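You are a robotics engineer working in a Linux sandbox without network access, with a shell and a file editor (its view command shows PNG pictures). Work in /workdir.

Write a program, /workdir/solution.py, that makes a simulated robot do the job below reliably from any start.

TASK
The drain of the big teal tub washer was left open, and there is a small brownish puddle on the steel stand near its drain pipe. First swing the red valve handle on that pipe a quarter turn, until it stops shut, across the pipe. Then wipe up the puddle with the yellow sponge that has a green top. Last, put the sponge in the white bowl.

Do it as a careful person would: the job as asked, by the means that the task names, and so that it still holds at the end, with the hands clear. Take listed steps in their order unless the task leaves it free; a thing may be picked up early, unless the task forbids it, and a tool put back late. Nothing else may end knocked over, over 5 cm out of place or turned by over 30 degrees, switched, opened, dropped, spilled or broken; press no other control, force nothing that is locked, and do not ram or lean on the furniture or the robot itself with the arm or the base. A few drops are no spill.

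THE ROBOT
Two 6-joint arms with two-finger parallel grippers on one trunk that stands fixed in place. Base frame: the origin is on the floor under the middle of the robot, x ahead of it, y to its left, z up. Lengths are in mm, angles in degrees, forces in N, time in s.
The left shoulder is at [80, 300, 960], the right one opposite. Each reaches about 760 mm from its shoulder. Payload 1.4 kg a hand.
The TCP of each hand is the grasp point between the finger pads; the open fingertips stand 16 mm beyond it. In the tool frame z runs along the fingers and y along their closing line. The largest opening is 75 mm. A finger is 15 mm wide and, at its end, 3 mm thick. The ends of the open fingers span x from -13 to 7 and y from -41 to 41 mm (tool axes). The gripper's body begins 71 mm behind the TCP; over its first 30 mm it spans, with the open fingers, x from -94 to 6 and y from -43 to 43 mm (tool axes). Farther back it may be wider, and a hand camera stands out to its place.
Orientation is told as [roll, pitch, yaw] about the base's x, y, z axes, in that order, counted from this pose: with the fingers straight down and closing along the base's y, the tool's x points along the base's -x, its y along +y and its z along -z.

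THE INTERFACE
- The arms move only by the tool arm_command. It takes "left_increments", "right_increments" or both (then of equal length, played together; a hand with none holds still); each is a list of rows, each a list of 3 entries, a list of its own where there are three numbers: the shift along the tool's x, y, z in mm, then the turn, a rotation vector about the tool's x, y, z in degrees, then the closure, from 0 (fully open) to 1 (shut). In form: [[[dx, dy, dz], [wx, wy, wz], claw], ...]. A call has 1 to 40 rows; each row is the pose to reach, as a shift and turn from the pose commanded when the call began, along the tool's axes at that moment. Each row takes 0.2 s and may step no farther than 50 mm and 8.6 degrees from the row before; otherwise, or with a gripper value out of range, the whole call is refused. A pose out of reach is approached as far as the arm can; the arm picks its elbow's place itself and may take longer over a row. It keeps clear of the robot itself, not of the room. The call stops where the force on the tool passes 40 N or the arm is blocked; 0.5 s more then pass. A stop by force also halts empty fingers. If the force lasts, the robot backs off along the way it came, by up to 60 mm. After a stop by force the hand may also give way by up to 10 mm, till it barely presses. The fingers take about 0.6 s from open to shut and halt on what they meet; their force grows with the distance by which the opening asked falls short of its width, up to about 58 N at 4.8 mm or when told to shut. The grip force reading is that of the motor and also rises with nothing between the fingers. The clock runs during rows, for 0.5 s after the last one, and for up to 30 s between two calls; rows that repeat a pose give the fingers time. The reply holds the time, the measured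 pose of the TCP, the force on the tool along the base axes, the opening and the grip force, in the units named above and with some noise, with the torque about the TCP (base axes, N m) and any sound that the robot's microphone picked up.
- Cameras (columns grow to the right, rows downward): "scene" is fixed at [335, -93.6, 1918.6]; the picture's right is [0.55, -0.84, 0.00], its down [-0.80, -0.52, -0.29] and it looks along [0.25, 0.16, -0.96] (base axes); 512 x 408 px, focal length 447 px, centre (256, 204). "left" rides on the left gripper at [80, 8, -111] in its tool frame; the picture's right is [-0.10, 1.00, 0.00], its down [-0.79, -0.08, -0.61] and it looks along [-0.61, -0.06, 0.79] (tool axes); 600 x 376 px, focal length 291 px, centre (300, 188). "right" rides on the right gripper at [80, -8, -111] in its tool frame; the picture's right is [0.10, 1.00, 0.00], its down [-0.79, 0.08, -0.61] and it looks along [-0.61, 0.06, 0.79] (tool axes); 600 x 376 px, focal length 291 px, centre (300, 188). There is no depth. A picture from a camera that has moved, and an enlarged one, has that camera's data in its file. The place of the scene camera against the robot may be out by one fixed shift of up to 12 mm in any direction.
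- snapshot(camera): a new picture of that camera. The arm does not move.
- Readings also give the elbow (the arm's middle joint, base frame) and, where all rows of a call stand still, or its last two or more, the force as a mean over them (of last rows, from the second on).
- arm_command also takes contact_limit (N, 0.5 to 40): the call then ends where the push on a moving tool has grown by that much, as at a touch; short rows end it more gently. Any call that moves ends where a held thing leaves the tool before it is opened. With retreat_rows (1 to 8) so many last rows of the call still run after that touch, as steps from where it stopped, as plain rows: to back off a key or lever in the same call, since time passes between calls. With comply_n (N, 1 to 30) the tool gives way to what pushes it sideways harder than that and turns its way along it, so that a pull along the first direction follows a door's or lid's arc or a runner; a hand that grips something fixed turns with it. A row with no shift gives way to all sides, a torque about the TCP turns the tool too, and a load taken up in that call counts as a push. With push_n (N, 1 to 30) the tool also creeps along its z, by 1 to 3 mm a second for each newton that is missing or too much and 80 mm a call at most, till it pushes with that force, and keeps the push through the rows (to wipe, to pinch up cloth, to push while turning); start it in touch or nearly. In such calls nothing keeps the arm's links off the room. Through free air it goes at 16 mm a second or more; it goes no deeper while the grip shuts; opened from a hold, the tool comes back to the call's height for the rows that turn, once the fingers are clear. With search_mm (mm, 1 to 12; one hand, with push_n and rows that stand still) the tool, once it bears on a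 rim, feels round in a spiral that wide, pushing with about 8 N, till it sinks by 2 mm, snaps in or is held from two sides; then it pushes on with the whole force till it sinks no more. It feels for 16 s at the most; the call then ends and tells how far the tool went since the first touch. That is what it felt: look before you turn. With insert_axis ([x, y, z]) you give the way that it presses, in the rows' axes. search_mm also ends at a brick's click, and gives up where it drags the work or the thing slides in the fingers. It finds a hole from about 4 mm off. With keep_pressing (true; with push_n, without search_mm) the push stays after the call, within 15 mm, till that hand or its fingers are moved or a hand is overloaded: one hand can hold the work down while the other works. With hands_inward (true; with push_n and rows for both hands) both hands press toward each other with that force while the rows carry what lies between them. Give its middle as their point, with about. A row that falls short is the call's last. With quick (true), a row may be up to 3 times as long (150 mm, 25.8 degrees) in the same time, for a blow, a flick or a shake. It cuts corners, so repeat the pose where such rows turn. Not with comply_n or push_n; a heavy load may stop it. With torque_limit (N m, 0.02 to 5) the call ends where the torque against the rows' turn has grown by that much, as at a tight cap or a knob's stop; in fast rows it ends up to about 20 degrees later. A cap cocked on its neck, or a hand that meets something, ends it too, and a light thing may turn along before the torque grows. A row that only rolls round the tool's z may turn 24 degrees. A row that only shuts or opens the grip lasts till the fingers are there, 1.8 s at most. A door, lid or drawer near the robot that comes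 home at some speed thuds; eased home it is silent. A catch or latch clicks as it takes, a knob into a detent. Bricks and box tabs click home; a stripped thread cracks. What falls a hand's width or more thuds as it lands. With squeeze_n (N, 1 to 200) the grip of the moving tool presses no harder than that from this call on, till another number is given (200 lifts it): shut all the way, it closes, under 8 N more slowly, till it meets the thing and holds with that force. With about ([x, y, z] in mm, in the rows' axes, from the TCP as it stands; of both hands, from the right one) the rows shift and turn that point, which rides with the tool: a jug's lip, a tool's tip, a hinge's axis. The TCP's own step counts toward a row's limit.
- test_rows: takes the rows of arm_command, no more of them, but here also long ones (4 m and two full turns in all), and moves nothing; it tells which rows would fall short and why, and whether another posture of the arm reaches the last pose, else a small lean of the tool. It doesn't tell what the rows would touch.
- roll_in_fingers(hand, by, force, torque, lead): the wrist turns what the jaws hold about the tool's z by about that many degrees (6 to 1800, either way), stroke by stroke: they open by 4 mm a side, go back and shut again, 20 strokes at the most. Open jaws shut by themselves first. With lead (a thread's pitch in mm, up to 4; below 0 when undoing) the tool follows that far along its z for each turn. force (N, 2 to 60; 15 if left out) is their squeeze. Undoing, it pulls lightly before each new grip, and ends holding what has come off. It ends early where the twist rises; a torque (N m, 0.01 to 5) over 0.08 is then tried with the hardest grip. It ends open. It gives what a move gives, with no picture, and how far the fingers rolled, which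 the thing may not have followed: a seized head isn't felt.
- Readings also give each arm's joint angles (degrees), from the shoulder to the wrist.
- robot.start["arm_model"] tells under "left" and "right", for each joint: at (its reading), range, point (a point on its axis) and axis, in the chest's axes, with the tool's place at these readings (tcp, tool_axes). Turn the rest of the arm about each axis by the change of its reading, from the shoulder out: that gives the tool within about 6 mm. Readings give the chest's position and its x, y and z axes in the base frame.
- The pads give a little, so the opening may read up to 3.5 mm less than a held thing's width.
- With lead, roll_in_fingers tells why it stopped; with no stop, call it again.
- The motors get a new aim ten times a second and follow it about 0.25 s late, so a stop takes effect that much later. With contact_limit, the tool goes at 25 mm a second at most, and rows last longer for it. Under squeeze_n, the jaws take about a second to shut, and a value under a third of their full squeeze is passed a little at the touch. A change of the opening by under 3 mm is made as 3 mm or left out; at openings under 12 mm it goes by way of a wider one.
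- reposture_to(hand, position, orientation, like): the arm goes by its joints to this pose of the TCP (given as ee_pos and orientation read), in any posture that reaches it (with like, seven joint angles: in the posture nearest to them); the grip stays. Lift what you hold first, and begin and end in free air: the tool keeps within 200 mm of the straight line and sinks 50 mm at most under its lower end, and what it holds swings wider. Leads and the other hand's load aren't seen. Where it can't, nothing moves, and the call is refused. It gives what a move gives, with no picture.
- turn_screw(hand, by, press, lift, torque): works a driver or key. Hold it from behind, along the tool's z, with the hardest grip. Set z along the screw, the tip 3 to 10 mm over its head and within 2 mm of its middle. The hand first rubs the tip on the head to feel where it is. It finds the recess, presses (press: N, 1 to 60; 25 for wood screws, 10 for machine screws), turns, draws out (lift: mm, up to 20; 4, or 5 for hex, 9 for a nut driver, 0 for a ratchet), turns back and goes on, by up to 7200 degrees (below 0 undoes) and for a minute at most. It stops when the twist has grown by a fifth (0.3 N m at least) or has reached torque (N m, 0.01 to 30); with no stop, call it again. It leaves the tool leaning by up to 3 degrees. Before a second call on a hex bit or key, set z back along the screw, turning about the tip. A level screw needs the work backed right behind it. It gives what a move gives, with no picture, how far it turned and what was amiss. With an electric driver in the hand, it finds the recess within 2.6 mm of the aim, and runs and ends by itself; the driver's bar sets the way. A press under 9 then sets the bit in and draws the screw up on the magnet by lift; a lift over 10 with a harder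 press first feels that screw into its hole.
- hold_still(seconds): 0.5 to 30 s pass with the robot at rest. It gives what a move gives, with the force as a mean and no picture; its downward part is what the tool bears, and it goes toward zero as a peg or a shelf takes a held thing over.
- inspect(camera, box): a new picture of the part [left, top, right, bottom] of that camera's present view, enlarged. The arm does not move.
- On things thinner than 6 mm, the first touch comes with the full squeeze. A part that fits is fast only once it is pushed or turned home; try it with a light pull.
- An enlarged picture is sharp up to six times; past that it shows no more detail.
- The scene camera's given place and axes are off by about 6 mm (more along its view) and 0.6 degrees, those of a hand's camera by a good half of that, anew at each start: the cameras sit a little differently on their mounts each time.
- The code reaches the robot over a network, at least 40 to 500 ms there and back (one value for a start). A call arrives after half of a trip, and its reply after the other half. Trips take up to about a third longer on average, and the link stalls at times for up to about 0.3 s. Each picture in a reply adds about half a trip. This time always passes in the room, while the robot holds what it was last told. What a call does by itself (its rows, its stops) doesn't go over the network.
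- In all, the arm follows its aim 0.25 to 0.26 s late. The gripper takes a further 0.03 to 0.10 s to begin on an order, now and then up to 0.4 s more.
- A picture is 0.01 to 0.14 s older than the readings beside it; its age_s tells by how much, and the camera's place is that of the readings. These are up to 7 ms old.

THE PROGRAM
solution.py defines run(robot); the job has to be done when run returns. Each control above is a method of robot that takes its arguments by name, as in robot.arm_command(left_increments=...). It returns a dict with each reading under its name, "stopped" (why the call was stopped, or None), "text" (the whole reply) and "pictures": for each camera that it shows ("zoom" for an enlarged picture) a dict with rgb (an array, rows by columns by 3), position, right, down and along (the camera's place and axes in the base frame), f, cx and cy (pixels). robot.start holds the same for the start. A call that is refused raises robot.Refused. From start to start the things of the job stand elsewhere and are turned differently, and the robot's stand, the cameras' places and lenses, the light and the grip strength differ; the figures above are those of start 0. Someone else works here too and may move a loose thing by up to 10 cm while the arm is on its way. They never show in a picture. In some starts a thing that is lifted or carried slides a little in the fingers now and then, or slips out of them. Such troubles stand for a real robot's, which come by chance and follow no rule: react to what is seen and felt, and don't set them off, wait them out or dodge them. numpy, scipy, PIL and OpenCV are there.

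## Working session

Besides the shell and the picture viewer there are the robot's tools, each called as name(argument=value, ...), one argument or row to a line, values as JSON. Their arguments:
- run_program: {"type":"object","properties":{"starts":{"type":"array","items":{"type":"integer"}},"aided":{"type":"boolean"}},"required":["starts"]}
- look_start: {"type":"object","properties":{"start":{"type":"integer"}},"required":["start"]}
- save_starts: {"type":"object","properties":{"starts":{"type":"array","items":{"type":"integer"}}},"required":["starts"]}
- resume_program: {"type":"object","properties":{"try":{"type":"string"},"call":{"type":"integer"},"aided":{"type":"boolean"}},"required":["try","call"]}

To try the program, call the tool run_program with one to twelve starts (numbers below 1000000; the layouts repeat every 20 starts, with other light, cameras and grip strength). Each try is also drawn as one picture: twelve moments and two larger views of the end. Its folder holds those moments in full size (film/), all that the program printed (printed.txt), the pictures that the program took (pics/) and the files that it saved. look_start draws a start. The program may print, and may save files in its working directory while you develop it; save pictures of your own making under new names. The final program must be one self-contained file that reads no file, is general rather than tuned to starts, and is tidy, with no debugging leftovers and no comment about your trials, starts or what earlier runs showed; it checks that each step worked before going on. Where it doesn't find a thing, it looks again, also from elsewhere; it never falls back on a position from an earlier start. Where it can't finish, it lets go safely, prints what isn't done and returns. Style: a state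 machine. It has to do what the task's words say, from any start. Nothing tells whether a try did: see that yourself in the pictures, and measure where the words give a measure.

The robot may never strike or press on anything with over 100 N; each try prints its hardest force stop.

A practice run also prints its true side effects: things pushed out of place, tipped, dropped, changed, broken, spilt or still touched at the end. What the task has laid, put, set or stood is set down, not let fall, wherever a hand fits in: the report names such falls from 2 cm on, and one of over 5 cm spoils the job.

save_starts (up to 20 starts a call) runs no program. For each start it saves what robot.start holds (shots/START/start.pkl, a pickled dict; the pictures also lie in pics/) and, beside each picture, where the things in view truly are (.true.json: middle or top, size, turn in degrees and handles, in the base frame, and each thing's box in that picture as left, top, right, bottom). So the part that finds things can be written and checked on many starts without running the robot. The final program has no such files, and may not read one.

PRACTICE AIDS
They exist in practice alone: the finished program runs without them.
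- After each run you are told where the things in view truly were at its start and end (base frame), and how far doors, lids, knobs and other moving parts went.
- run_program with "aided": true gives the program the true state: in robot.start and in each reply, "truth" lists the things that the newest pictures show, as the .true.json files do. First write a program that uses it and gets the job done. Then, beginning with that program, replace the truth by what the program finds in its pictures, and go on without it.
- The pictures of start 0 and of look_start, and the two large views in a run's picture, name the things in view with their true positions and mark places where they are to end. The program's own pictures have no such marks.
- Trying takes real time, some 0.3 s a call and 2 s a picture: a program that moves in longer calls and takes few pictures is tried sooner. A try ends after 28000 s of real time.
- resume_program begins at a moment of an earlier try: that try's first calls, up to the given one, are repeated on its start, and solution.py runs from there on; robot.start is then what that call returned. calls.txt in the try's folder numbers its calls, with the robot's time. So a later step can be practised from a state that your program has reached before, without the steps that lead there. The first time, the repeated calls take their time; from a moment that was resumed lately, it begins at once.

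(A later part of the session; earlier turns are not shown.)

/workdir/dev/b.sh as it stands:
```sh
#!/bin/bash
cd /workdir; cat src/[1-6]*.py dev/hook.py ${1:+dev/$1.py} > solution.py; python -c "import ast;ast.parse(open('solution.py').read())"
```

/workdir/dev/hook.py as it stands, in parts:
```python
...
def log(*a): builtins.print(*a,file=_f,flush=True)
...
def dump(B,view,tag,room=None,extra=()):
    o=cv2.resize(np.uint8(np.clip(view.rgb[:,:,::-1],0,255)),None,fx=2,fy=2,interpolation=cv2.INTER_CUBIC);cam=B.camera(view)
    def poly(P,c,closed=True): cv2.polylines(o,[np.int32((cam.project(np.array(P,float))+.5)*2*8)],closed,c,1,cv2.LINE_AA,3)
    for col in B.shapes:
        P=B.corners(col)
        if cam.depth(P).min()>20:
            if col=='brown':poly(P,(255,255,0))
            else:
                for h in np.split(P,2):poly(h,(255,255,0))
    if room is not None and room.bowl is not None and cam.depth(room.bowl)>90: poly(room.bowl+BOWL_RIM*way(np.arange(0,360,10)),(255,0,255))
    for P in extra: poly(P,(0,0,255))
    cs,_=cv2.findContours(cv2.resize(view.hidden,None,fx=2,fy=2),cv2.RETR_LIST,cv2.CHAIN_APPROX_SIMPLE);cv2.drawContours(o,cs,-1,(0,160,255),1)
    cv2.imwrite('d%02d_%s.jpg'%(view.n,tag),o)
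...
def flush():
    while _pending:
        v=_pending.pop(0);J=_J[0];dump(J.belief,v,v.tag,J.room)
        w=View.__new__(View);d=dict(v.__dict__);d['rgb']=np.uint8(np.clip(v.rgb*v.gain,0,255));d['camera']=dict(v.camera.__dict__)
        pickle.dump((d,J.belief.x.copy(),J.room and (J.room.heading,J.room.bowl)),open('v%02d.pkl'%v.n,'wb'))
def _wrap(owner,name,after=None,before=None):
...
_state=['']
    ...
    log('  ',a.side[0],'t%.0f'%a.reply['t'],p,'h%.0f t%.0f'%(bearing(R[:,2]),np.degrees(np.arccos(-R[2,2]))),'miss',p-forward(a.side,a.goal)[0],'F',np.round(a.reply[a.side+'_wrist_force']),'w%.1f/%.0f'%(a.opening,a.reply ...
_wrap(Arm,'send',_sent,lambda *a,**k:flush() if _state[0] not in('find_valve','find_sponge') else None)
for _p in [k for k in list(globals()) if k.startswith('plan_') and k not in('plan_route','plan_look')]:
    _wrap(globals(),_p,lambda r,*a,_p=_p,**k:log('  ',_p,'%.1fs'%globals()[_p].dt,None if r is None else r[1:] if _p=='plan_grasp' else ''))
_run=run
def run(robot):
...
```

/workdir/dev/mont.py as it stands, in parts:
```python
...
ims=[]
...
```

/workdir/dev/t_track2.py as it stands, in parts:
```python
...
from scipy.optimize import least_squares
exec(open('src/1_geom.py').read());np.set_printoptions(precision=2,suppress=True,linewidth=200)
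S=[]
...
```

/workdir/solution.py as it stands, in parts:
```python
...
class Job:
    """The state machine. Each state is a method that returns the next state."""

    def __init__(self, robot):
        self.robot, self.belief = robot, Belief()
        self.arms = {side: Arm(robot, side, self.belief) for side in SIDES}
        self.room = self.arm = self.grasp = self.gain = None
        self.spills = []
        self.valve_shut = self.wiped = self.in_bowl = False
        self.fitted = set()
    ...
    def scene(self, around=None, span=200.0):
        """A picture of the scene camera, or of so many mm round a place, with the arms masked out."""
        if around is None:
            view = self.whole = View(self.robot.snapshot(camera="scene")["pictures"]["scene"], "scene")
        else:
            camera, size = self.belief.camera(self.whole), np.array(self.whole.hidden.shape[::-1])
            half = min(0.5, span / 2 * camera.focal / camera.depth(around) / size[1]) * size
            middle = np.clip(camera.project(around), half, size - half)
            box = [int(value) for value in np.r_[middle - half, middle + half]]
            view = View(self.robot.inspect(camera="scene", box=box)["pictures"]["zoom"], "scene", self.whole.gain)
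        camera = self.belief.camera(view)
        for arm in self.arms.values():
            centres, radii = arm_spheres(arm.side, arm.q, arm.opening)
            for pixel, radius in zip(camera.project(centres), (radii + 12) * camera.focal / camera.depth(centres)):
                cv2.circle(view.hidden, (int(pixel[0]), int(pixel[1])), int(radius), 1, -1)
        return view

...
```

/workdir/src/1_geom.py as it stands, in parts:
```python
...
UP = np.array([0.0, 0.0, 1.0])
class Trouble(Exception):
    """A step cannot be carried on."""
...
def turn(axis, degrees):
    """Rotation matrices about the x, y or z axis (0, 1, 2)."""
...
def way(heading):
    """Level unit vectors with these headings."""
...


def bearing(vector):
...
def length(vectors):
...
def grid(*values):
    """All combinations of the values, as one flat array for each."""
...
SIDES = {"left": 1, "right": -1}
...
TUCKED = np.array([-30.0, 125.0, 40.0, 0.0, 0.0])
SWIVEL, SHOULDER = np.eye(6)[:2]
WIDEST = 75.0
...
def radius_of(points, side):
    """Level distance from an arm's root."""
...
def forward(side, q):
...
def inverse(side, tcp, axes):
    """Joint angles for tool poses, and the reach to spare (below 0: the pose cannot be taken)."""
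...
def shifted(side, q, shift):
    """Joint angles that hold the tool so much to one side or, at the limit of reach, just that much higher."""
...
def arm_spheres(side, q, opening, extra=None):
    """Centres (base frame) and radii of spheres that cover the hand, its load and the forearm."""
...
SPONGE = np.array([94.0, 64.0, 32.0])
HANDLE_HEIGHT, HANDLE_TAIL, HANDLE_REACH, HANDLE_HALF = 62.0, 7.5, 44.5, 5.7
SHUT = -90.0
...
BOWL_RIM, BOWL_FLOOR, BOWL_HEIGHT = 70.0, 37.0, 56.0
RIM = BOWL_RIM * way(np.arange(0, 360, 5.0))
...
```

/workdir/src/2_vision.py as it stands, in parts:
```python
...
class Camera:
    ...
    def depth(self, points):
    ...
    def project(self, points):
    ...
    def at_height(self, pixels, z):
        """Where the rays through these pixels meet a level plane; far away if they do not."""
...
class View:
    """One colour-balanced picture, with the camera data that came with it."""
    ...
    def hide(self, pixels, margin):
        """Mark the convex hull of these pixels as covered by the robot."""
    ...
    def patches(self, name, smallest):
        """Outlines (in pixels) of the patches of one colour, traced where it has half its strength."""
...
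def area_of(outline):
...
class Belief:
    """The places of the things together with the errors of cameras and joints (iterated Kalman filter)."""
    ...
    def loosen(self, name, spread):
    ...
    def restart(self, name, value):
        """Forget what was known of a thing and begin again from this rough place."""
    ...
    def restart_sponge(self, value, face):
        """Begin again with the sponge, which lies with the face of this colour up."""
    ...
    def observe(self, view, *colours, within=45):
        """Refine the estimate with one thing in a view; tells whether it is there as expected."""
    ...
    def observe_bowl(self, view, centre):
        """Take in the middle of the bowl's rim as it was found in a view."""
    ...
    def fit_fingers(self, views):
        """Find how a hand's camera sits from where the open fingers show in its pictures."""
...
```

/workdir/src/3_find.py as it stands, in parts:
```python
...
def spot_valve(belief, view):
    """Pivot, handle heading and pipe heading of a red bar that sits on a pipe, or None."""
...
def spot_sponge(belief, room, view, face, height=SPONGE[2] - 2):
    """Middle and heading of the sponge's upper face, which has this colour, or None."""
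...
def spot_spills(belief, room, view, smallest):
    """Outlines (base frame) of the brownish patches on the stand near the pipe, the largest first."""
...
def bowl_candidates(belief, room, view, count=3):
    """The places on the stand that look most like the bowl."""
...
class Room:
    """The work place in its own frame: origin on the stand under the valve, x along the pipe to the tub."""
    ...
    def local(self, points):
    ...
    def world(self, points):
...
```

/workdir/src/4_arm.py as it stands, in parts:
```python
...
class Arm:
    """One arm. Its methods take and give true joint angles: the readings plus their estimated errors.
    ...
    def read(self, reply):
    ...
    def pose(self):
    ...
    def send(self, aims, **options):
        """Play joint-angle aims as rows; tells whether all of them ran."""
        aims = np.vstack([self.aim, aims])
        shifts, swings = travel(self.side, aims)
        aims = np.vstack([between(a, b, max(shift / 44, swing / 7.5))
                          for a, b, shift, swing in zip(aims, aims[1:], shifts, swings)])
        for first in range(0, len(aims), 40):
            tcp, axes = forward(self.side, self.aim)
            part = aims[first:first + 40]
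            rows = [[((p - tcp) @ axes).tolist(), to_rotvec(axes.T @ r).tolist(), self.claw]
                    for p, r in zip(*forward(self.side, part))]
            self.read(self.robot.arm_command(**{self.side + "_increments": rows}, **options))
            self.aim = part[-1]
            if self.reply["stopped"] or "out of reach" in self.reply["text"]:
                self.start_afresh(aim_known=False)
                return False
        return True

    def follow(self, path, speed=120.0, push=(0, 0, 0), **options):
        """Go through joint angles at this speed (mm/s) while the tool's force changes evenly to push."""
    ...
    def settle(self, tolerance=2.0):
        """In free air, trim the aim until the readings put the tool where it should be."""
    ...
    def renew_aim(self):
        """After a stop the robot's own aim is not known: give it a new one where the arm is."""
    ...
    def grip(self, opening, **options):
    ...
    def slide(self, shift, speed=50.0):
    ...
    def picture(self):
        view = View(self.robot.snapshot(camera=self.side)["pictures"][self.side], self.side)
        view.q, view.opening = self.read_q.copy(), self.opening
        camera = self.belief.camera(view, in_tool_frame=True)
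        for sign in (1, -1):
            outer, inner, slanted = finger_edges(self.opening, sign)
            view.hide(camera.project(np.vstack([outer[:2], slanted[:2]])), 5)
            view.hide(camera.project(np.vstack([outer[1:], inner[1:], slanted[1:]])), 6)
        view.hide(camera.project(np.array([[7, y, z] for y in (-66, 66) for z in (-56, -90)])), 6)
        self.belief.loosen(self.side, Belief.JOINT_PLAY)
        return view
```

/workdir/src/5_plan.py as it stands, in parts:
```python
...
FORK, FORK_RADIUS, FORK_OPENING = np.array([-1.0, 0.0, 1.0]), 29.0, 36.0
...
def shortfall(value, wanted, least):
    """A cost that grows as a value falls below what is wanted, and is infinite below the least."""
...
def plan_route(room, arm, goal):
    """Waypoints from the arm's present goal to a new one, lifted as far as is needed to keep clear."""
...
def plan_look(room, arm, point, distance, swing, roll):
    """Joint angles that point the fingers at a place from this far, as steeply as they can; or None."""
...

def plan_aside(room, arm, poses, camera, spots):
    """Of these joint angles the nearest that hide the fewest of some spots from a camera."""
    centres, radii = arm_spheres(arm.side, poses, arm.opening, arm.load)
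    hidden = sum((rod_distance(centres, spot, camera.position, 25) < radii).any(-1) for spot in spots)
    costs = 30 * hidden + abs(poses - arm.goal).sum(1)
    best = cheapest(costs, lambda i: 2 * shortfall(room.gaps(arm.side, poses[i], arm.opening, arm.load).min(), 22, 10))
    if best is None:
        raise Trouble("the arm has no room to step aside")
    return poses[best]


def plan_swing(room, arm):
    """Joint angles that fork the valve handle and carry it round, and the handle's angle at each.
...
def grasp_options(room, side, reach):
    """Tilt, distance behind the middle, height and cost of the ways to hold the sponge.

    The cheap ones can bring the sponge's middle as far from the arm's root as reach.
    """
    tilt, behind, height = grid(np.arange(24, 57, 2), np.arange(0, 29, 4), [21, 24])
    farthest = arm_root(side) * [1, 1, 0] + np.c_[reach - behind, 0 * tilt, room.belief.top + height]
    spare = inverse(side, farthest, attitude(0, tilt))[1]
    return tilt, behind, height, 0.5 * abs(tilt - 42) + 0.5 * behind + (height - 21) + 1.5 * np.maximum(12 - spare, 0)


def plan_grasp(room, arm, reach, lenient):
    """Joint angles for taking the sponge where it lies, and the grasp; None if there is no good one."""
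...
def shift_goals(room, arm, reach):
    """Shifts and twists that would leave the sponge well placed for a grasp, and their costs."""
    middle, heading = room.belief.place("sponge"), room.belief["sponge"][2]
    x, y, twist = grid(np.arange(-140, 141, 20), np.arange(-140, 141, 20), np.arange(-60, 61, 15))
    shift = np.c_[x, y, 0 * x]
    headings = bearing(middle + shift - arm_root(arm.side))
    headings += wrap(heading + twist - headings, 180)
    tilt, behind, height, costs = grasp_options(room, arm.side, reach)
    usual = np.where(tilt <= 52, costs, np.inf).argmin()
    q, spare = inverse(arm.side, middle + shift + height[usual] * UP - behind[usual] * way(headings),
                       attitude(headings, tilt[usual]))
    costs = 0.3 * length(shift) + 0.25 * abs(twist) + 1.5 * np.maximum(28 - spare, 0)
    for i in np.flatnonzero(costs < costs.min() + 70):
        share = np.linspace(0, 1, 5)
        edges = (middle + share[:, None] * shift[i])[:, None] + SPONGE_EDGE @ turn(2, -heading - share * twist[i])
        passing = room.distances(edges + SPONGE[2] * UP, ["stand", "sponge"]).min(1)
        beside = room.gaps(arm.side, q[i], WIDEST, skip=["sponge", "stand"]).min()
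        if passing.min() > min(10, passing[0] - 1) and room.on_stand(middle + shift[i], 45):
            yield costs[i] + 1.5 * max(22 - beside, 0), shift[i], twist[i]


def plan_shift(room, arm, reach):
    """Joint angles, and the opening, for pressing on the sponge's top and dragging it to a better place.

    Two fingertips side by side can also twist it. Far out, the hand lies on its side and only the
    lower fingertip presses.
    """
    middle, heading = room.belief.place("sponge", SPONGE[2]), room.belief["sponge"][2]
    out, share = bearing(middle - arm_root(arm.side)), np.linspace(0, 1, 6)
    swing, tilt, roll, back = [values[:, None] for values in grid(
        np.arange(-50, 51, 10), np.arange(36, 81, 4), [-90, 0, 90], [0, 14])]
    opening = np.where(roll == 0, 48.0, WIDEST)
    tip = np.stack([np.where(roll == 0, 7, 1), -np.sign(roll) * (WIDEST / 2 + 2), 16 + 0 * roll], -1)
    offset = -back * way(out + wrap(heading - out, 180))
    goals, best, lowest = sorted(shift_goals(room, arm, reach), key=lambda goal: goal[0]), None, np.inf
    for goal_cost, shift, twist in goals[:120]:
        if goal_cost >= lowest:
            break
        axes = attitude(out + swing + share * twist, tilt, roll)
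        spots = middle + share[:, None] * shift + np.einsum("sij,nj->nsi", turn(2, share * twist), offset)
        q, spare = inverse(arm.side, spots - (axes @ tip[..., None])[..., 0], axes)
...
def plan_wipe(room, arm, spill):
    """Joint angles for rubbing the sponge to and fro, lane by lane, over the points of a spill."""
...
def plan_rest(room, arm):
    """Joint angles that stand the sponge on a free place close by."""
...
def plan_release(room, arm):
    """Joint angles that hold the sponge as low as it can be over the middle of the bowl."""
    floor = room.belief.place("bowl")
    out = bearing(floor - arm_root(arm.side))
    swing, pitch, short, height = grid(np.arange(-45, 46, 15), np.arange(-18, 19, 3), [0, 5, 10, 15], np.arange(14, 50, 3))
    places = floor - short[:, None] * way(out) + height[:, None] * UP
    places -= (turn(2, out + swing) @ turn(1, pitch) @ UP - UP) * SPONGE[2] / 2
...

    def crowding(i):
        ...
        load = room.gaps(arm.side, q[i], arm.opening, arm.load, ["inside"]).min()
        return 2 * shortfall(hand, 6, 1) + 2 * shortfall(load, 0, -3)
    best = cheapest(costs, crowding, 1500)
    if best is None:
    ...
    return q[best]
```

```bash
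cd /workdir && python - <<'EOF'
def sub(f,a,b,n=1):
    s=open(f).read();assert s.count(a)>=1,(f,a);open(f,'w').write(s.replace(a,b,n))
f='src/5_plan.py'
sub(f,'''def plan_aside(room, arm, poses, camera, spots):
    """Of these joint angles the nearest that hide the fewest of some spots from a camera."""''','''def plan_aside(room, arm, poses, camera, spots):
    """Of these joint angles, the earlier ones preferred, those that hide the fewest spots from a camera."""''')
sub(f,"costs = 30 * hidden + abs(poses - arm.goal).sum(1)","costs = 30 * hidden + abs(poses - poses[0]).sum(1)")
sub(f,'''    tilt, behind, height = grid(np.arange(24, 57, 2), np.arange(0, 29, 4), [21, 24])
''','''    tilt, behind, height = grid(np.arange(24, 55, 2), np.arange(0, 29, 4), [21, 24])
    tilt += (height - 21) / 2
''')
sub(f,'''    costs = 0.3 * length(shift) + 0.25 * abs(twist) + 1.5 * np.maximum(28 - spare, 0)
''','''    costs = 0.3 * length(shift) + 0.25 * abs(twist) + 1.5 * np.maximum(22 - spare, 0)
    costs += 0.15 * np.maximum(100 - length(middle + shift - room.belief.place("puddle")), 0)
''')
sub(f,'''    Two fingertips side by side can also twist it. Far out, the hand lies on its side and only the
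    lower fingertip presses.''','''    Two fingertips side by side can also twist it. Far out the hand has to lie so flat that it must
    roll its camera clear of the stand, and then only the lower finger presses.''')
sub(f,"np.arange(36, 81, 4), [-90, 0, 90], [0, 14])]","np.arange(36, 77, 4), [-45, 0, 45], [0, 14])]")
sub(f,"np.stack([np.where(roll == 0, 7, 1), -np.sign(roll) * (WIDEST / 2 + 2), 16 + 0 * roll], -1)","[7, 0, 16] - np.sign(roll)[..., None] * [0, WIDEST / 2 + 2, 0]")
sub(f,"np.arange(-18, 19, 3), [0, 5, 10, 15], np.arange(14, 50, 3))","np.arange(-18, 25, 3), [0, 5, 10, 15], np.arange(14, 50, 3))")
sub(f,"2 * shortfall(load, 0, -3)","0.8 * shortfall(load, 0, -8)")
sub('src/1_geom.py','SWIVEL, SHOULDER','LOOKOUT = np.array([0.0, 85.0, 75.0, 0.0, 0.0])\nSWIVEL, SHOULDER')
sub('src/4_arm.py','''            if self.reply["stopped"] or "out of reach" in self.reply["text"]:
''','''            if "left the tool" in (self.reply["stopped"] or ""):
                self.grasp = None
            if self.reply["stopped"] or "out of reach" in self.reply["text"]:
''')
EOF
cat > src/6_job.py <<'EOF'

# ---------------------------------------------------------------- the job

State = enum.Enum("State", "CLEAR_VIEW FIND_VALVE SHUT_VALVE CHECK_VALVE FIND_PUDDLE FIND_SPONGE SHIFT_SPONGE "
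                           "GRASP_SPONGE WIPE CHECK_STAND FIND_BOWL PUT_IN_BOWL CHECK_BOWL RECOVER DONE")


class Job:
    """The state machine. Each state is a method that returns the next state."""

    MOST_VISITS = 10
    SQUEEZE, WIPING_PUSH, DRAGGING_PUSH = 15, 4, 3

    def __init__(self, robot):
        self.robot, self.belief = robot, Belief()
        self.arms = {side: Arm(robot, side, self.belief) for side in SIDES}
        self.room = self.arm = self.overview = self.spill = None
        self.visits = collections.Counter()
        self.fitted = set()
        self.valve_shut = self.wiped = self.in_bowl = False

    def run(self):
        state = State.CLEAR_VIEW
        while state is not State.DONE and self.visits[state] < self.MOST_VISITS:
            self.visits[state] += 1
            try:
                state = getattr(self, state.name.lower())()
            except (Trouble, self.robot.Refused) as trouble:
                print(f"{state.name}: {trouble}")
                state = State.RECOVER
        if state is not State.DONE:
            try:
                self.recover()
            except (Trouble, self.robot.Refused) as trouble:
                print(f"The arms stay where they are: {trouble}")
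        steps = {"shutting the valve": self.valve_shut, "wiping up the puddle": self.wiped,
                 "putting the sponge in the bowl": self.in_bowl}
        left = [step for step, done in steps.items() if not done]
        print("Not done: " + ", ".join(left) if left else "All done.")

    # -------- looking

    def scene(self, around=None, span=200.0):
        """A picture of the scene camera, or of so many mm round a place, with the arms masked out."""
        if around is None:
            view = self.overview = View(self.robot.snapshot(camera="scene")["pictures"]["scene"], "scene")
        else:
            camera, size = self.belief.camera(self.overview), np.array(self.overview.hidden.shape[::-1])
            half = min(0.5, span / 2 * camera.focal / camera.depth(around) / size[1]) * size
            middle = np.clip(camera.project(around), half, size - half)
            box = [int(value) for value in np.r_[middle - half, middle + half]]
            view = View(self.robot.inspect(camera="scene", box=box)["pictures"]["zoom"], "scene", self.overview.gain)
        camera = self.belief.camera(view)
        for arm in self.arms.values():
            centres, radii = arm_spheres(arm.side, arm.q, arm.opening, arm.load)
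            for pixel, radius in zip(camera.project(centres), (radii + 10) * camera.focal / camera.depth(centres)):
                cv2.circle(view.hidden, (int(pixel[0]), int(pixel[1])), int(radius), 1, -1)
        return view

    def closer(self, view, point, span):
        """An enlarged picture of a place that the scene camera shows; a hand's picture serves as it is."""
        return self.scene(point, span) if view.source == "scene" else view

    def picture(self, arm):
        """A picture of a hand's camera, with the bowl masked out where it stands before the sponge."""
        view, belief = arm.picture(), self.belief
        if self.room is not None and self.room.bowl_stands:
            camera, foot = belief.camera(view), belief.place("bowl")
            bowl = foot + np.vstack([RIM + BOWL_HEIGHT * UP, 0.7 * RIM])
            bowl = bowl[camera.depth(bowl) > 10]
            if len(bowl) > 2 and length(foot - camera.position) < length(belief.place("sponge") - camera.position):
                view.hide(camera.project(bowl), 8)
        return view

    def views(self):
        """Pictures to search in: the scene, the scene with the arms elsewhere, then the hands' cameras."""
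        yield self.scene()
        free = [arm for arm in self.arms.values() if arm.grasp is None]
        for swivel in (-30, 70):
            for arm in free:
                self.move(arm, np.r_[swivel * SIDES[arm.side], TUCKED], 220)
            yield self.scene()
        for arm in free:
            for swivel in (45, 10, -25):
                self.move(arm, np.r_[swivel * SIDES[arm.side], LOOKOUT], 220)
                yield arm.picture()
            self.park(arm)

    def search(self, locate, name):
        if not any(locate(view) for view in self.views()):
            raise Trouble(f"the {name} is nowhere to be seen")

    def locate_valve(self, view):
        belief, found = self.belief, spot_valve(self.belief, view)
        if found is None:
            return False
        pivot, handle, pipe = found
        belief.restart("valve", [*pivot, handle])
        if not belief.observe(self.closer(view, belief.place("valve", HANDLE_HEIGHT), 180), "red"):
            return False
        self.room = Room(belief, pipe)
        return True

    def locate_puddle(self, view):
        belief, room = self.belief, self.room
        spills = spot_spills(belief, room, view, 200)
        if spills:
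            view = self.closer(view, spills[0].mean(0), 300)
            spills = spot_spills(belief, room, view, 200)
        if not spills:
            return False
        middle = spills[0].mean(0)
        belief.restart("puddle", middle[:2])
        belief.shapes["brown"], self.spill = (spills[0] - middle)[::8], np.vstack(spills) - middle
        return belief.observe(view, "brown")

    def locate_sponge(self, view):
        belief, room = self.belief, self.room
        for face in ("green", "yellow"):
            found = spot_sponge(belief, room, view, face)
            if found is not None:
                belief.restart_sponge(found, face)
                close = self.closer(view, belief.place("sponge", SPONGE[2]), 180)
                room.sponge_lies = True
                return any(belief.observe(each, *belief.sponge_colours) for each in (close, view))
        return False

    def locate_bowl(self, view):
        for candidate in bowl_candidates(self.belief, self.room, view):
            close = self.closer(view, candidate, 240)
            centre = spot_bowl(self.belief, close, candidate)
            if centre is not None and self.belief.observe_bowl(close, centre):
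                self.room.bowl_stands = True
                return True
        return False

    def study(self, arm, name, height, colours, viewpoints):
        """Look at a thing with a hand's camera from some distances, swings and rolls; tells whether it is there."""
        belief, views = self.belief, []
        for viewpoint in viewpoints:
            goal = plan_look(self.room, arm, belief.place(name, height), *viewpoint)
            if goal is not None:
                self.move(arm, goal)
                views.append(self.picture(arm))
        if views and arm.side not in self.fitted and belief.fit_fingers(views):
            self.fitted.add(arm.side)
        puddle_intact = ("brown" in belief.shapes and not self.visits[State.WIPE]
                         and length(belief.place("sponge") - belief.place("puddle")) > 110)
        seen = False
        for view in views:
            if puddle_intact:
                belief.observe(view, "brown")
            if name != "valve":
                belief.observe(view, "red")
            seen |= belief.observe(view, *colours)
        return seen

    def sponge_in_place(self, arm):
        """A last look at the sponge from just above it."""
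        self.belief.loosen("sponge", [3, 3, 2])
        return self.belief.observe(self.picture(arm), *self.belief.sponge_colours)

    # -------- moving

    def nearest_arm(self, *names):
        places = np.array([self.belief.place(name) for name in names])
        return self.arms[min(SIDES, key=lambda side: radius_of(places, side).max())]

    @property
    def reach(self):
        """How far out the sponge still has to be carried."""
        bowl, puddle = [radius_of(self.belief.place(name), self.arm.side) for name in ("bowl", "puddle")]
        return max(bowl - 30, 0 if self.wiped else puddle + 8)

    def go(self, arm, path, speed, push=(0, 0, 0)):
        if not arm.follow(path, speed, push):
            raise Trouble(arm.reply["stopped"] or "the arm fell short of its goal")

    def move(self, arm, goal, speed=170.0):
        arm.renew_aim()
        self.go(arm, goal if self.room is None else plan_route(self.room, arm, goal), speed)

    def park(self, arm):
        """Fold an arm up where it hides nothing of the work place."""
        poses = np.array([np.r_[swivel * SIDES[arm.side], TUCKED] for swivel in (25, *range(-35, 100, 10))])
        goal = poses[0]
        if self.room is not None:
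            spots = self.room.world(np.c_[tuple(grid([-120, -20, 80], np.arange(0, 561, 80), [0]))])
            goal = plan_aside(self.room, arm, poses, self.belief.camera(self.overview), spots)
        if abs(arm.goal - goal).max() > 5:
            self.move(arm, goal, 220)

    def step_aside(self, arm, place, radius):
        """Swing an arm out of the scene camera's line of sight to a place."""
        arm.renew_aim()
        swivel, lift = grid([0, *range(-48, 49, 4)], [0, 2, 5, 9])
        poses = arm.goal + swivel[:, None] * SWIVEL - lift[:, None] * SHOULDER
        spots = np.vstack([place, place + radius * way(np.arange(0, 360, 45))])
        self.move(arm, plan_aside(self.room, arm, poses, self.belief.camera(self.overview), spots), 120)

    def check_hold(self):
        """Make sure that the sponge is still in the fingers, and well so."""
        arm = self.arm
        if arm.grasp is None or arm.opening < 2:
            arm.grasp = None
            raise Trouble("the sponge has slipped out")
        if arm.opening < 0.5 * arm.grasp.width and self.visits[State.GRASP_SPONGE] < 4:
            raise Trouble("the sponge has slid in the fingers")

    def release(self, arm, q):
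        """Lower the sponge to these joint angles, let go of it and draw the hand back."""
        arm.settle()
        self.go(arm, q, 35)
        arm.grip(WIDEST)
        arm.grasp, arm.aim_known = None, False
        arm.slide(55 * UP - 12 * arm.pose[1][:, 2])

    # -------- the states

    def clear_view(self):
        for arm in self.arms.values():
            tcp, axes = arm.pose
            self.go(arm, inverse(arm.side, np.r_[tcp[:2], max(tcp[2], 975)], axes @ turn(1, -10))[0], 120)
            self.park(arm)
        return State.FIND_VALVE

    def find_valve(self):
        """Find the valve, and the other things so as to keep clear of them."""
        self.search(self.locate_valve, "valve")
        for arm in self.arms.values():
            self.park(arm)
        view = self.scene()
        for locate in (self.locate_sponge, self.locate_bowl, self.locate_puddle):
            locate(view)
        self.arm = self.nearest_arm("valve")
        if not self.study(self.arm, "valve", HANDLE_HEIGHT, ["red"], [(210, 20, -20), (150, -20, 20), (90, 0, 0)]):
            raise Trouble("the hand's camera does not show the valve handle")
        return State.SHUT_VALVE

    def shut_valve(self):
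        """Fork the handle, swing it round, and pull ever harder until it goes no farther."""
        arm, room, belief = self.arm, self.room, self.belief
        start = plan_swing(room, arm)[0][0]
        arm.grip(FORK_OPENING)
        self.move(arm, shifted(arm.side, start, 10 * UP - 24 * forward(arm.side, start)[1][:, 2]), 100)
        belief.observe(self.picture(arm), "red")
        path, angles = plan_swing(room, arm)
        start = path[0]
        self.move(arm, shifted(arm.side, start, 8 * UP - 20 * forward(arm.side, start)[1][:, 2]), 60)
        self.go(arm, start, 40)
        arm.settle()
        arm.grip(13)
        pulls = way(room.heading + np.maximum(angles, SHUT) - 90)
        for part in np.array_split(np.arange(len(path)), 4):
            self.go(arm, path[part], 45, 6 * pulls[part[-1]])
        reached = np.inf
        for force in range(9, 28, 3):
            tcp, axes = arm.pose
            before, reached = reached, bearing(room.local(tcp + axes @ FORK))
            if (before - reached < 1.2 and reached < SHUT + 7) or not arm.follow(path[-1], push=force * pulls[-1]):
                break
        arm.follow(arm.q)
        arm.grip(FORK_OPENING)
        arm.aim_known = False
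        arm.slide(6 * UP - 30 * arm.pose[1][:, 2])
        arm.slide(25 * UP - 15 * arm.pose[1][:, 2], 80)
        arm.grip(WIDEST)
        belief["valve"][2] = room.heading + np.clip(reached, SHUT, 0)
        belief.loosen("valve", [0, 0, 25])
        return State.CHECK_VALVE

    def check_valve(self):
        if not self.study(self.arm, "valve", HANDLE_HEIGHT, ["red"], [(110, 0, 0)]):
            raise Trouble("the valve handle is not where it should be")
        self.valve_shut = self.room.handle_angle < SHUT + (2.5 if self.visits[State.SHUT_VALVE] < 2 else 4.5)
        return State.FIND_PUDDLE if self.valve_shut else State.SHUT_VALVE

    def find_puddle(self):
        self.park(self.arm)
        self.search(self.locate_puddle, "puddle")
        return State.FIND_SPONGE

    def find_sponge(self):
        belief = self.belief
        self.park(self.arm)
        self.search(self.locate_bowl, "bowl")
        self.search(self.locate_sponge, "sponge")
        arm = self.arm = self.nearest_arm("sponge", "puddle", "bowl")
        if not self.study(arm, "sponge", 15, belief.sponge_colours, [(210, -20, -20), (130, 15, 15)]):
            return State.FIND_SPONGE
        lenient = self.visits[State.SHIFT_SPONGE] >= 3
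        return State.GRASP_SPONGE if plan_grasp(self.room, arm, self.reach, lenient) else State.SHIFT_SPONGE

    def shift_sponge(self):
        """Turn and drag a sponge that cannot be taken as it lies."""
        arm, plan = self.arm, plan_shift(self.room, self.arm, self.reach)
        if plan is None:
            return State.GRASP_SPONGE
        path, opening = plan
        planned = self.belief.place("sponge")
        arm.grip(opening)
        self.move(arm, shifted(arm.side, path[0], 25 * UP), 120)
        if self.sponge_in_place(arm) and length(self.belief.place("sponge") - planned) < 8:
            self.go(arm, path[0], 40)
            self.go(arm, path[0], 40, -self.DRAGGING_PUSH * UP)
            self.go(arm, path, 45, -self.DRAGGING_PUSH * UP)
            self.go(arm, arm.goal, 40)
            arm.slide(40 * UP)
        arm.grip(WIDEST)
        return State.FIND_SPONGE

    def grasp_sponge(self):
        arm, room, belief = self.arm, self.room, self.belief
        planned = np.full(3, np.inf)
        for _ in range(4):
            plan = plan_grasp(room, arm, self.reach, lenient=True)
            if plan is None:
                raise Trouble("the sponge cannot be taken where it lies")
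            q, grasp = plan
            if length(belief.place("sponge") - planned) < 6:
                break
            planned = belief.place("sponge")
            self.move(arm, shifted(arm.side, q, 45 * UP), 120)
            if not self.sponge_in_place(arm):
                return State.FIND_SPONGE
        self.move(arm, shifted(arm.side, q, 32 * UP), 60)
        arm.settle()
        self.go(arm, q, 40)
        if arm.pose[0][2] > forward(arm.side, q)[0][2] + 7:
            raise Trouble("a finger has landed on something")
        arm.settle()
        arm.grip(0, squeeze_n=self.SQUEEZE)
        if arm.opening < 8:
            raise Trouble("the fingers have missed the sponge")
        arm.grasp, grasp.width, room.sponge_lies = grasp, arm.opening, False
        arm.slide(22 * UP)
        self.check_hold()
        if self.wiped:
            return State.FIND_BOWL
        return State.CHECK_STAND if self.visits[State.WIPE] else State.WIPE

    def wipe(self):
        arm, push = self.arm, -self.WIPING_PUSH * UP
        path = plan_wipe(self.room, arm, self.belief.place("puddle") + self.spill)
        self.move(arm, shifted(arm.side, path[0], 18 * UP), 100)
        self.check_hold()
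        self.go(arm, path[0], 40)
        self.go(arm, path[0], 40, push)
        self.go(arm, path, 55, push)
        self.go(arm, arm.goal, 40)
        arm.slide(22 * UP)
        self.check_hold()
        return State.CHECK_STAND

    def check_stand(self):
        place = self.belief.place("puddle")
        self.step_aside(self.arm, place, 50)
        self.check_hold()
        spills = spot_spills(self.belief, self.room, self.scene(place, 260), 10)
        self.wiped = not spills
        if self.wiped or self.visits[State.WIPE] >= 6:
            return State.FIND_BOWL
        self.spill = np.vstack(spills) - place
        return State.WIPE

    def find_bowl(self):
        self.step_aside(self.arm, self.belief.place("bowl", BOWL_HEIGHT), BOWL_RIM)
        self.search(self.locate_bowl, "bowl")
        return State.PUT_IN_BOWL

    def put_in_bowl(self):
        arm, belief = self.arm, self.belief
        self.check_hold()
        q, rim = plan_release(self.room, arm), belief.place("bowl", BOWL_HEIGHT)
        lowest = arm_spheres(arm.side, q, arm.opening, arm.load)[0][:, 2].min()
        self.move(arm, shifted(arm.side, q, (rim[2] + 10 - lowest) * UP), 110)
        self.check_hold()
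        seen = spot_bowl(belief, self.scene(rim, 240), rim)
        if (seen is None or length(seen - rim) > 8) and self.visits[State.PUT_IN_BOWL] < 3:
            return State.FIND_BOWL
        self.release(arm, q)
        return State.CHECK_BOWL

    def check_bowl(self):
        belief = self.belief
        self.park(self.arm)
        self.search(self.locate_bowl, "bowl")
        rim = belief.place("bowl", BOWL_HEIGHT)
        view = self.scene(rim, 240)
        outlines = view.patches("green", 60) + view.patches("yellow", 60)
        flats = [belief.camera(view).at_height(outline, rim[2]) for outline in outlines]
        inside = [flat for flat in flats if length(flat - rim).max() < BOWL_RIM + 6]
        self.in_bowl = sum(map(area_of, inside)) > 0.4 * SPONGE[0] * SPONGE[1]
        return State.DONE if self.in_bowl else State.FIND_SPONGE

    def recover(self):
        """Set the sponge down if it is held, draw the hand clear, and go on with the first step still open."""
        arm = self.arm
        if arm is not None and arm.grasp is not None:
            q = plan_rest(self.room, arm)
            self.move(arm, shifted(arm.side, q, 30 * UP), 100)
            self.release(arm, q)
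        elif arm is not None:
            arm.grip(min(WIDEST, arm.opening + 20))
            arm.slide(40 * UP - 20 * arm.pose[1][:, 2])
            arm.grip(WIDEST)
        for arm in self.arms.values():
            self.park(arm)
        if not self.valve_shut:
            return State.FIND_VALVE
        return State.FIND_SPONGE if self.visits[State.FIND_SPONGE] else State.FIND_PUDDLE


def run(robot):
    Job(robot).run()
EOF
python - <<'EOF'
f='/workdir/dev/hook.py';s=open(f).read()
s=s.replace("if room is not None and room.bowl is not None and cam.depth(room.bowl)>90: poly(room.bowl+BOWL_RIM*way(np.arange(0,360,10)),(255,0,255))","if room is not None and room.bowl_stands and cam.depth(B.place('bowl',56))>90: poly(B.place('bowl',56)+RIM,(255,0,255))")
s=s.replace("J.room and (J.room.heading,J.room.bowl)","J.room and J.room.heading")
s=s.replace("None if r is None else r[1:] if _p=='plan_grasp' else ''","None if r is None else (r[1].lying.T@r[1].foot,r[0]) if _p=='plan_grasp' else ''")
s=s.replace("not in('plan_route','plan_look')","not in('plan_route','plan_look','plan_aside')")
s=s.replace("_run=run","""_sb=spot_bowl
def spot_bowl(B,v,a):
    spot_bowl.last=None;r=_sb(B,v,a);log('   bowl',v.n,r,'asked',a,spot_bowl.last);return r
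_wrap(globals(),'spot_spills',lambda r,B,room,v,n:log('   spills',v.n,[(room.local(p.mean(0))[:2],round(area_of(p))) for p in r]))
_wrap(Job,'check_hold',None,lambda self:self.arm.picture() if _state[0] in('grasp_sponge','put_in_bowl') else None)
_wrap(Job,'check_valve',lambda r,self:log('   handle %.1f'%self.room.handle_angle))
def print(*a): builtins.print(*a);log('PRINT',*a)
_run=run""")
s=s.replace("('find_valve','find_sponge') else None","('find_valve','find_sponge','check_valve') else None")
open(f,'w').write(s)
EOF
python dev/t_plan.py 1 3 4 5 7 14 17 19; dev/b.sh
```

```text
1 | grasp b24 r520 z21 h73 t54 j6 -89 | wipe -32..33 gap18 | rel r714 z63 h3 t66 j6 -0 off3 foot47 gap7 1.5s
3 | grasp b28 r592 z24 h-75 t56 j6 53 | wipe -41..12 gap46 | rel r727 z63 h-7 t70 j6 0 off4 foot48 gap6 1.1s
4 | shift [20.  0.] tw30 op48 (r537 z48 h15 t48 j6 -26) gap32 1.9s | grasp b20 r552 z21 h-71 t54 j6 56 | wipe -32..33 gap27 | rel r712 z58 h5 t66 j6 0 off3 foot41 gap5 1.5s
5 | shift [-120. -100.] tw-0 op75 (r747 z68 h-15 t76 j6 -45) gap17 1.7s | grasp b12 r666 z21 h-11 t54 j6 -11 | wipe -44..9 gap11 | rel r577 z39 h-11 t30 j6 0 off7 foot15 gap6 0.9s
7 | shift [-20.   0.] tw60 op48 (r617 z48 h-41 t48 j6 16) gap32 1.0s | grasp b-0 r605 z21 h-47 t42 j6 22 | wipe -40..17 gap43 | rel r586 z38 h-2 t33 j6 -0 off3 foot17 gap5 0.5s
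14 | shift [-0.  0.] tw-30 op48 (r595 z48 h20 t48 j6 -36) gap32 1.4s | grasp b20 r588 z21 h30 t54 j6 -46 | wipe -42..13 gap45 | rel r584 z45 h-3 t33 j6 0 off6 foot18 gap5 1.4s
17 | grasp b28 r671 z24 h-4 t56 j6 -9 | wipe -41..12 gap46 | rel r543 z49 h-6 t32 j6 -0 off7 foot15 gap6 0.9s
19 | grasp b12 r560 z21 h31 t54 j6 -54 | wipe -40..17 gap42 | rel r631 z40 h-7 t42 j6 -0 off3 foot17 gap2 2.0s
```

run_program(
  starts=[0,7,3,6],
  aided=true,
)

```text
start 0: the program ran to its end; ended at 255 s after 159 calls; force stops 0; side effects: sponge was laid on the spill, not wiped over it; picture: runs/012_start0/film.png
truly, at the start (base frame, mm): washer drain valve middle [673.0, -180.0, 919.0], turned to 90.0 degrees (shut 0.0, open 90.0); sponge middle [529.0, 144.0, 878.0]; enamel bowl middle [687.0, 308.0, 890.0], turned -119.0 degrees; steel beaker middle [590.0, 500.0, 912.0], turned -180.0 degrees; steel beaker middle [590.0, 630.0, 912.0], turned -90.0 degrees; blue flannel middle [633.0, -672.0, 865.0], its own corners [[533.0, -568.0, 865.0], [527.0, -765.0, 865.0], [726.0, -772.0, 865.0], [731.0, -575.0, 865.0]], 100% lying open
truly, at the end (base frame, mm): washer drain valve middle [660.0, -193.0, 919.0], turned to 0.9 degrees (shut 0.0, open 90.0); sponge middle [529.0, 144.0, 878.0]; enamel bowl middle [687.0, 308.0, 890.0], turned -119.0 degrees; steel beaker middle [590.0, 500.0, 912.0], turned -180.0 degrees; steel beaker middle [590.0, 630.0, 912.0], turned -90.0 degrees; blue flannel middle [633.0, -672.0, 865.0], its own corners [[533.0, -568.0, 865.0], [527.0, -765.0, 865.0], [726.0, -772.0, 865.0], [731.0, -575.0, 865.0]], 100% lying open
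truly, parts that move: washer drain valve turns from 0 (shut) to 90 (open) degrees: 90 at the start, 0.9 to 90 on the way, 0.9 at the end; steriliser door turns from 0 (shut) to 105 (open) degrees: 0 at the start, 0 to 0 on the way, 0 at the end; washer lid turns from 0 (shut) to 92 (open) degrees: -0 at the start, -0 to -0 on the way, -0 at the end; steriliser key slides from 0 (shut) to 3 (open) mm: -0 at the start, -0 to -0 on the way, -0 at the end
Not done: wiping up the puddle, putting the sponge in the bowl

start 7: the program ran to its end; ended at 143 s after 99 calls; force stops 0; side effects: none; picture: runs/012_start7/film.png
truly, at the start (base frame, mm): washer drain valve middle [623.0, -180.0, 919.0], turned to 90.0 degrees (shut 0.0, open 90.0); sponge middle [643.0, 79.0, 878.0]; enamel bowl middle [645.0, 278.0, 890.0], turned 86.0 degrees; steel beaker middle [540.0, 500.0, 912.0], turned -180.0 degrees; steriliser door middle [784.0, 245.0, 987.0], turned to 0.0 degrees (shut 0.0, open 105.0); blue flannel middle [583.0, -672.0, 865.0], its own corners [[483.0, -568.0, 865.0], [477.0, -765.0, 865.0], [676.0, -772.0, 865.0], [681.0, -575.0, 865.0]], 100% lying open
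truly, at the end (base frame, mm): washer drain valve middle [610.0, -193.0, 919.0], turned to -0.0 degrees (shut 0.0, open 90.0); sponge middle [644.0, 275.0, 894.0]; enamel bowl middle [645.0, 278.0, 890.0], turned 86.0 degrees; steel beaker middle [540.0, 500.0, 912.0], turned -180.0 degrees; blue flannel middle [583.0, -672.0, 865.0], its own corners [[483.0, -568.0, 865.0], [477.0, -765.0, 865.0], [676.0, -772.0, 865.0], [681.0, -575.0, 865.0]], 100% lying open
truly, parts that move: washer drain valve turns from 0 (shut) to 90 (open) degrees: 90 at the start, -0 to 90 on the way, -0 at the end; steriliser door turns from 0 (shut) to 105 (open) degrees: 0 at the start, 0 to 0 on the way, 0 at the end; washer lid turns from 0 (shut) to 92 (open) degrees: -0 at the start, -0 to -0 on the way, -0 at the end; washer crank turns from 0 (shut) to 360 (open) degrees: 0 at the start, 0 to 0 on the way, 0 at the end; steriliser key slides from 0 (shut) to 3 (open) mm: -0 at the start, -0 to -0 on the way, -0 at the end; backflush valve turns from 0 (shut) to 90 (open) degrees: -0 at the start, -0 to -0 on the way, -0 at the end
All done.

start 3: the program ran to its end; ended at 229 s after 156 calls; force stops 0; side effects: sponge was laid on the spill, not wiped over it; picture: runs/012_start3/film.png
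truly, at the start (base frame, mm): washer drain valve middle [723.0, -180.0, 919.0], turned to 90.0 degrees (shut 0.0, open 90.0); sponge middle [628.0, 84.0, 878.0]; enamel bowl middle [810.0, 204.0, 890.0], turned -89.0 degrees; steel beaker middle [640.0, 500.0, 912.0], turned -180.0 degrees; steel beaker middle [640.0, 630.0, 912.0], turned -90.0 degrees
truly, at the end (base frame, mm): washer drain valve middle [710.0, -193.0, 919.0], turned to -0.0 degrees (shut 0.0, open 90.0); sponge middle [628.0, 84.0, 878.0]; enamel bowl middle [810.0, 204.0, 890.0], turned -89.0 degrees; steel beaker middle [640.0, 500.0, 912.0], turned -180.0 degrees; steel beaker middle [640.0, 630.0, 912.0], turned -90.0 degrees; blue flannel middle [683.0, -672.0, 865.0], its own corners [[583.0, -568.0, 865.0], [577.0, -765.0, 865.0], [776.0, -772.0, 865.0], [781.0, -575.0, 865.0]], 100% lying open
truly, parts that move: washer drain valve turns from 0 (shut) to 90 (open) degrees: 90 at the start, -0 to 90 on the way, -0 at the end; washer lid turns from 0 (shut) to 92 (open) degrees: -0 at the start, -0 to -0 on the way, -0 at the end; washer crank turns from 0 (shut) to 360 (open) degrees: 0 at the start, 0 to 0 on the way, 0 at the end; steriliser door turns from 0 (shut) to 105 (open) degrees: 0 at the start, 0 to 0 on the way, 0 at the end; steriliser key slides from 0 (shut) to 3 (open) mm: -0 at the start, -0 to -0 on the way, -0 at the end
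Not done: wiping up the puddle, putting the sponge in the bowl

start 6: the program ran to its end; ended at 168 s after 101 calls; force stops 0; side effects: none; picture: runs/012_start6/film.png
truly, at the start (base frame, mm): washer drain valve middle [568.0, 384.0, 919.0], turned to 90.0 degrees (shut 0.0, open 90.0); sponge middle [368.0, 545.0, 878.0]; enamel bowl middle [168.0, 730.0, 890.0], turned 24.0 degrees; steel beaker middle [28.0, 806.0, 912.0], turned -135.0 degrees; steriliser door middle [381.0, 798.0, 987.0], turned to 0.0 degrees (shut 0.0, open 105.0); washing tablet middle [516.0, 658.0, 869.0], turned -45.0 degrees; steel beaker middle [-64.0, 898.0, 912.0], turned -45.0 degrees; washing tablet middle [559.0, 700.0, 869.0], turned -45.0 degrees
truly, at the end (base frame, mm): washer drain valve middle [568.0, 366.0, 919.0], turned to -0.0 degrees (shut 0.0, open 90.0); sponge middle [169.0, 726.0, 895.0]; enamel bowl middle [168.0, 730.0, 890.0], turned 24.0 degrees
truly, parts that move: washer drain valve turns from 0 (shut) to 90 (open) degrees: 90 at the start, -0 to 90 on the way, -0 at the end; steriliser door turns from 0 (shut) to 105 (open) degrees: 0 at the start, 0 to 0 on the way, 0 at the end; steriliser key slides from 0 (shut) to 3 (open) mm: -0 at the start, -0 to -0 on the way, -0 at the end; washer lid turns from 0 (shut) to 92 (open) degrees: -0 at the start, -0 to -0 on the way, -0 at the end; washer crank turns from 0 (shut) to 360 (open) degrees: 0 at the start, 0 to 0 on the way, 0 at the end; backflush valve turns from 0 (shut) to 90 (open) degrees: -0 at the start, -0 to -0 on the way, -0 at the end; filter pump slides from 0 (shut) to 60 (open) mm: -0 at the start, -0 to -0 on the way, -0 at the end
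All done.
```

```bash
cd /workdir && for s in 0 3; do sed -n '/== FIND_PUDDLE/,$p' runs/012_start$s/log.txt | grep -v '^   [lr] t' | head -24 | cut -c1-200; done; python dev/mont.py /tmp/m.jpg 4 400 $(ls runs/012_start0/d*find_sponge* | head -4) $(ls runs/012_start3/d*find_sponge* | head -4)
```

```text
== FIND_PUDDLE t 62.2
   pic 12 find_puddle_scene
   spills 12 [(array([-31.9, 137.5]), 3341)]
   pic 13 find_puddle_scene
   spills 13 [(array([-30.5, 137.1]), 3704)]
   obs 13 brown True [0.1 0. ] [635.2 -44.4] top 857.8
== FIND_SPONGE t 65.8
   pic 14 find_sponge_scene
   pic 15 find_sponge_scene
   bowl 15 [691.7 304.1 913.8] asked [693.7 304.6 913.8] (0.41, array([148.5, 144.2, 141.2], dtype=float32), np.float32(130.90277), np.float64(1.0))
   pic 16 find_sponge_scene
   pic 17 find_sponge_scene
   obs 17 green True [0.3 0.2] [535.4 140.7  85.1] top 858.2
   pic 18 find_sponge_left
   pic 19 find_sponge_left
   obs 18 brown True [0.5 1.7] [636.6 -47.2] top 856.9
   obs 18 red True [0.1 0.6] [ 666.3 -182.5  -89.6] top 856.9
   obs 18 green True [0.2 2.8] [535.9 140.6  85.1] top 859.1
   obs 19 brown True [0.3 1.6] [636.5 -45.6] top 858.5
   obs 19 red False None [ 666.7 -182.7  -89.2] top 858.5
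   obs 19 green True [0.2 1.7] [534.9 142.   85.1] top 859.1
   plan_grasp 0.0s (array([  0.,   0., -21.]), array([-5.8, 54.3, 55.5, 68.9, 54. , 88.5]))
== GRASP_SPONGE t 73.3
   plan_grasp 0.0s (array([  0.,   0., -21.]), array([-5.8, 54.3, 55.5, 68.9, 54. , 88.5]))
== FIND_PUDDLE t 54.2
   pic 12 find_puddle_scene
   spills 12 [(array([-31.1, 137.3]), 3300)]
   pic 13 find_puddle_scene
   spills 13 [(array([-30.7, 137.2]), 3660)]
   obs 13 brown True [0.1 0. ] [647.7 -30.1] top 863.1
== FIND_SPONGE t 57.7
   pic 14 find_sponge_scene
   pic 15 find_sponge_scene
   bowl 15 [780.9 212.9 919.1] asked [780.4 212.4 919.1] (0.57, array([191.5, 188.8, 184.9], dtype=float32), np.float32(150.76047), np.float64(1.0))
   pic 16 find_sponge_scene
   pic 17 find_sponge_scene
   obs 17 green True [0.4 0.3] [599.6  95.1 103.8] top 863.6
   pic 18 find_sponge_left
   pic 19 find_sponge_left
   obs 18 brown True [0.8 7.1] [651.2 -37.4] top 862.9
   obs 18 red True [0.2 2.5] [ 680.5 -179.1  266.1] top 862.6
   obs 18 green True [0.2 7.5] [606.7  82.8 103.5] top 864.5
   obs 19 brown True [ 0.6 14.9] [659.2 -54. ] top 865.4
   obs 19 red False None [ 686.3 -191.3  266. ] top 865.4
   obs 19 green True [0.3 2. ] [613.   71.  103.4] top 864.4
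   plan_grasp 0.0s (array([ 28.,   0., -24.]), array([-10.1,  56.5,  52.3,  41. ,  49.1,  52.5]))
== GRASP_SPONGE t 64.0
   plan_grasp 0.0s (array([ 28.,   0., -24.]), array([-10.1,  56.5,  52.3,  41. ,  49.1,  52.5]))
```

```bash
cd /workdir && for s in 0 3; do sed -n '/== GRASP_SPONGE/,$p' runs/012_start$s/log.txt | head -8 | cut -c1-200; done; python dev/mont.py /tmp/m.jpg 3 500 runs/012_start0/d1[89]* runs/012_start0/d20* runs/012_start3/d1[89]* runs/012_start3/d20*
```

```text
== GRASP_SPONGE t 73.3
   plan_grasp 0.0s (array([  0.,   0., -21.]), array([-5.8, 54.3, 55.5, 68.9, 54. , 88.5]))
   l t79 [535.3 142.1 926.8] h-95 t54 miss [0.3 0.1 1.8] F [1. 0. 1.] w75.0/0 sp [529. 144. 878.] 85 top 894.0
   pic 20 grasp_sponge_left
   obs 20 green False [4.3 9.3] [534.9 142.   85.1] top 859.1
== FIND_SPONGE t 79.2
   l t85 [ 310.5  417.5 1029.8] h25 t46 miss [0.2 0.7 4. ] F [ 1. -0.  1.] w75.0/0 sp [529. 144. 878.] 85 top 894.0
   pic 21 find_sponge_scene
== GRASP_SPONGE t 64.0
   plan_grasp 0.0s (array([ 28.,   0., -24.]), array([-10.1,  56.5,  52.3,  41. ,  49.1,  52.5]))
   l t68 [610.   98.7 935.2] h-76 t56 miss [3.4 0.5 1.9] F [ 0. -0.  0.] w74.9/0 sp [628.  84. 878.] -75 top 894.0
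   pic 20 grasp_sponge_left
   obs 20 green False [ 2.8 10.4] [613.   71.  103.4] top 864.4
== FIND_SPONGE t 68.2
   l t74 [ 309.8  417.6 1028.8] h25 t46 miss [-0.6  0.8  2.9] F [1. 0. 1.] w74.9/0 sp [628.  84. 878.] -75 top 894.0
   pic 21 find_sponge_scene
```

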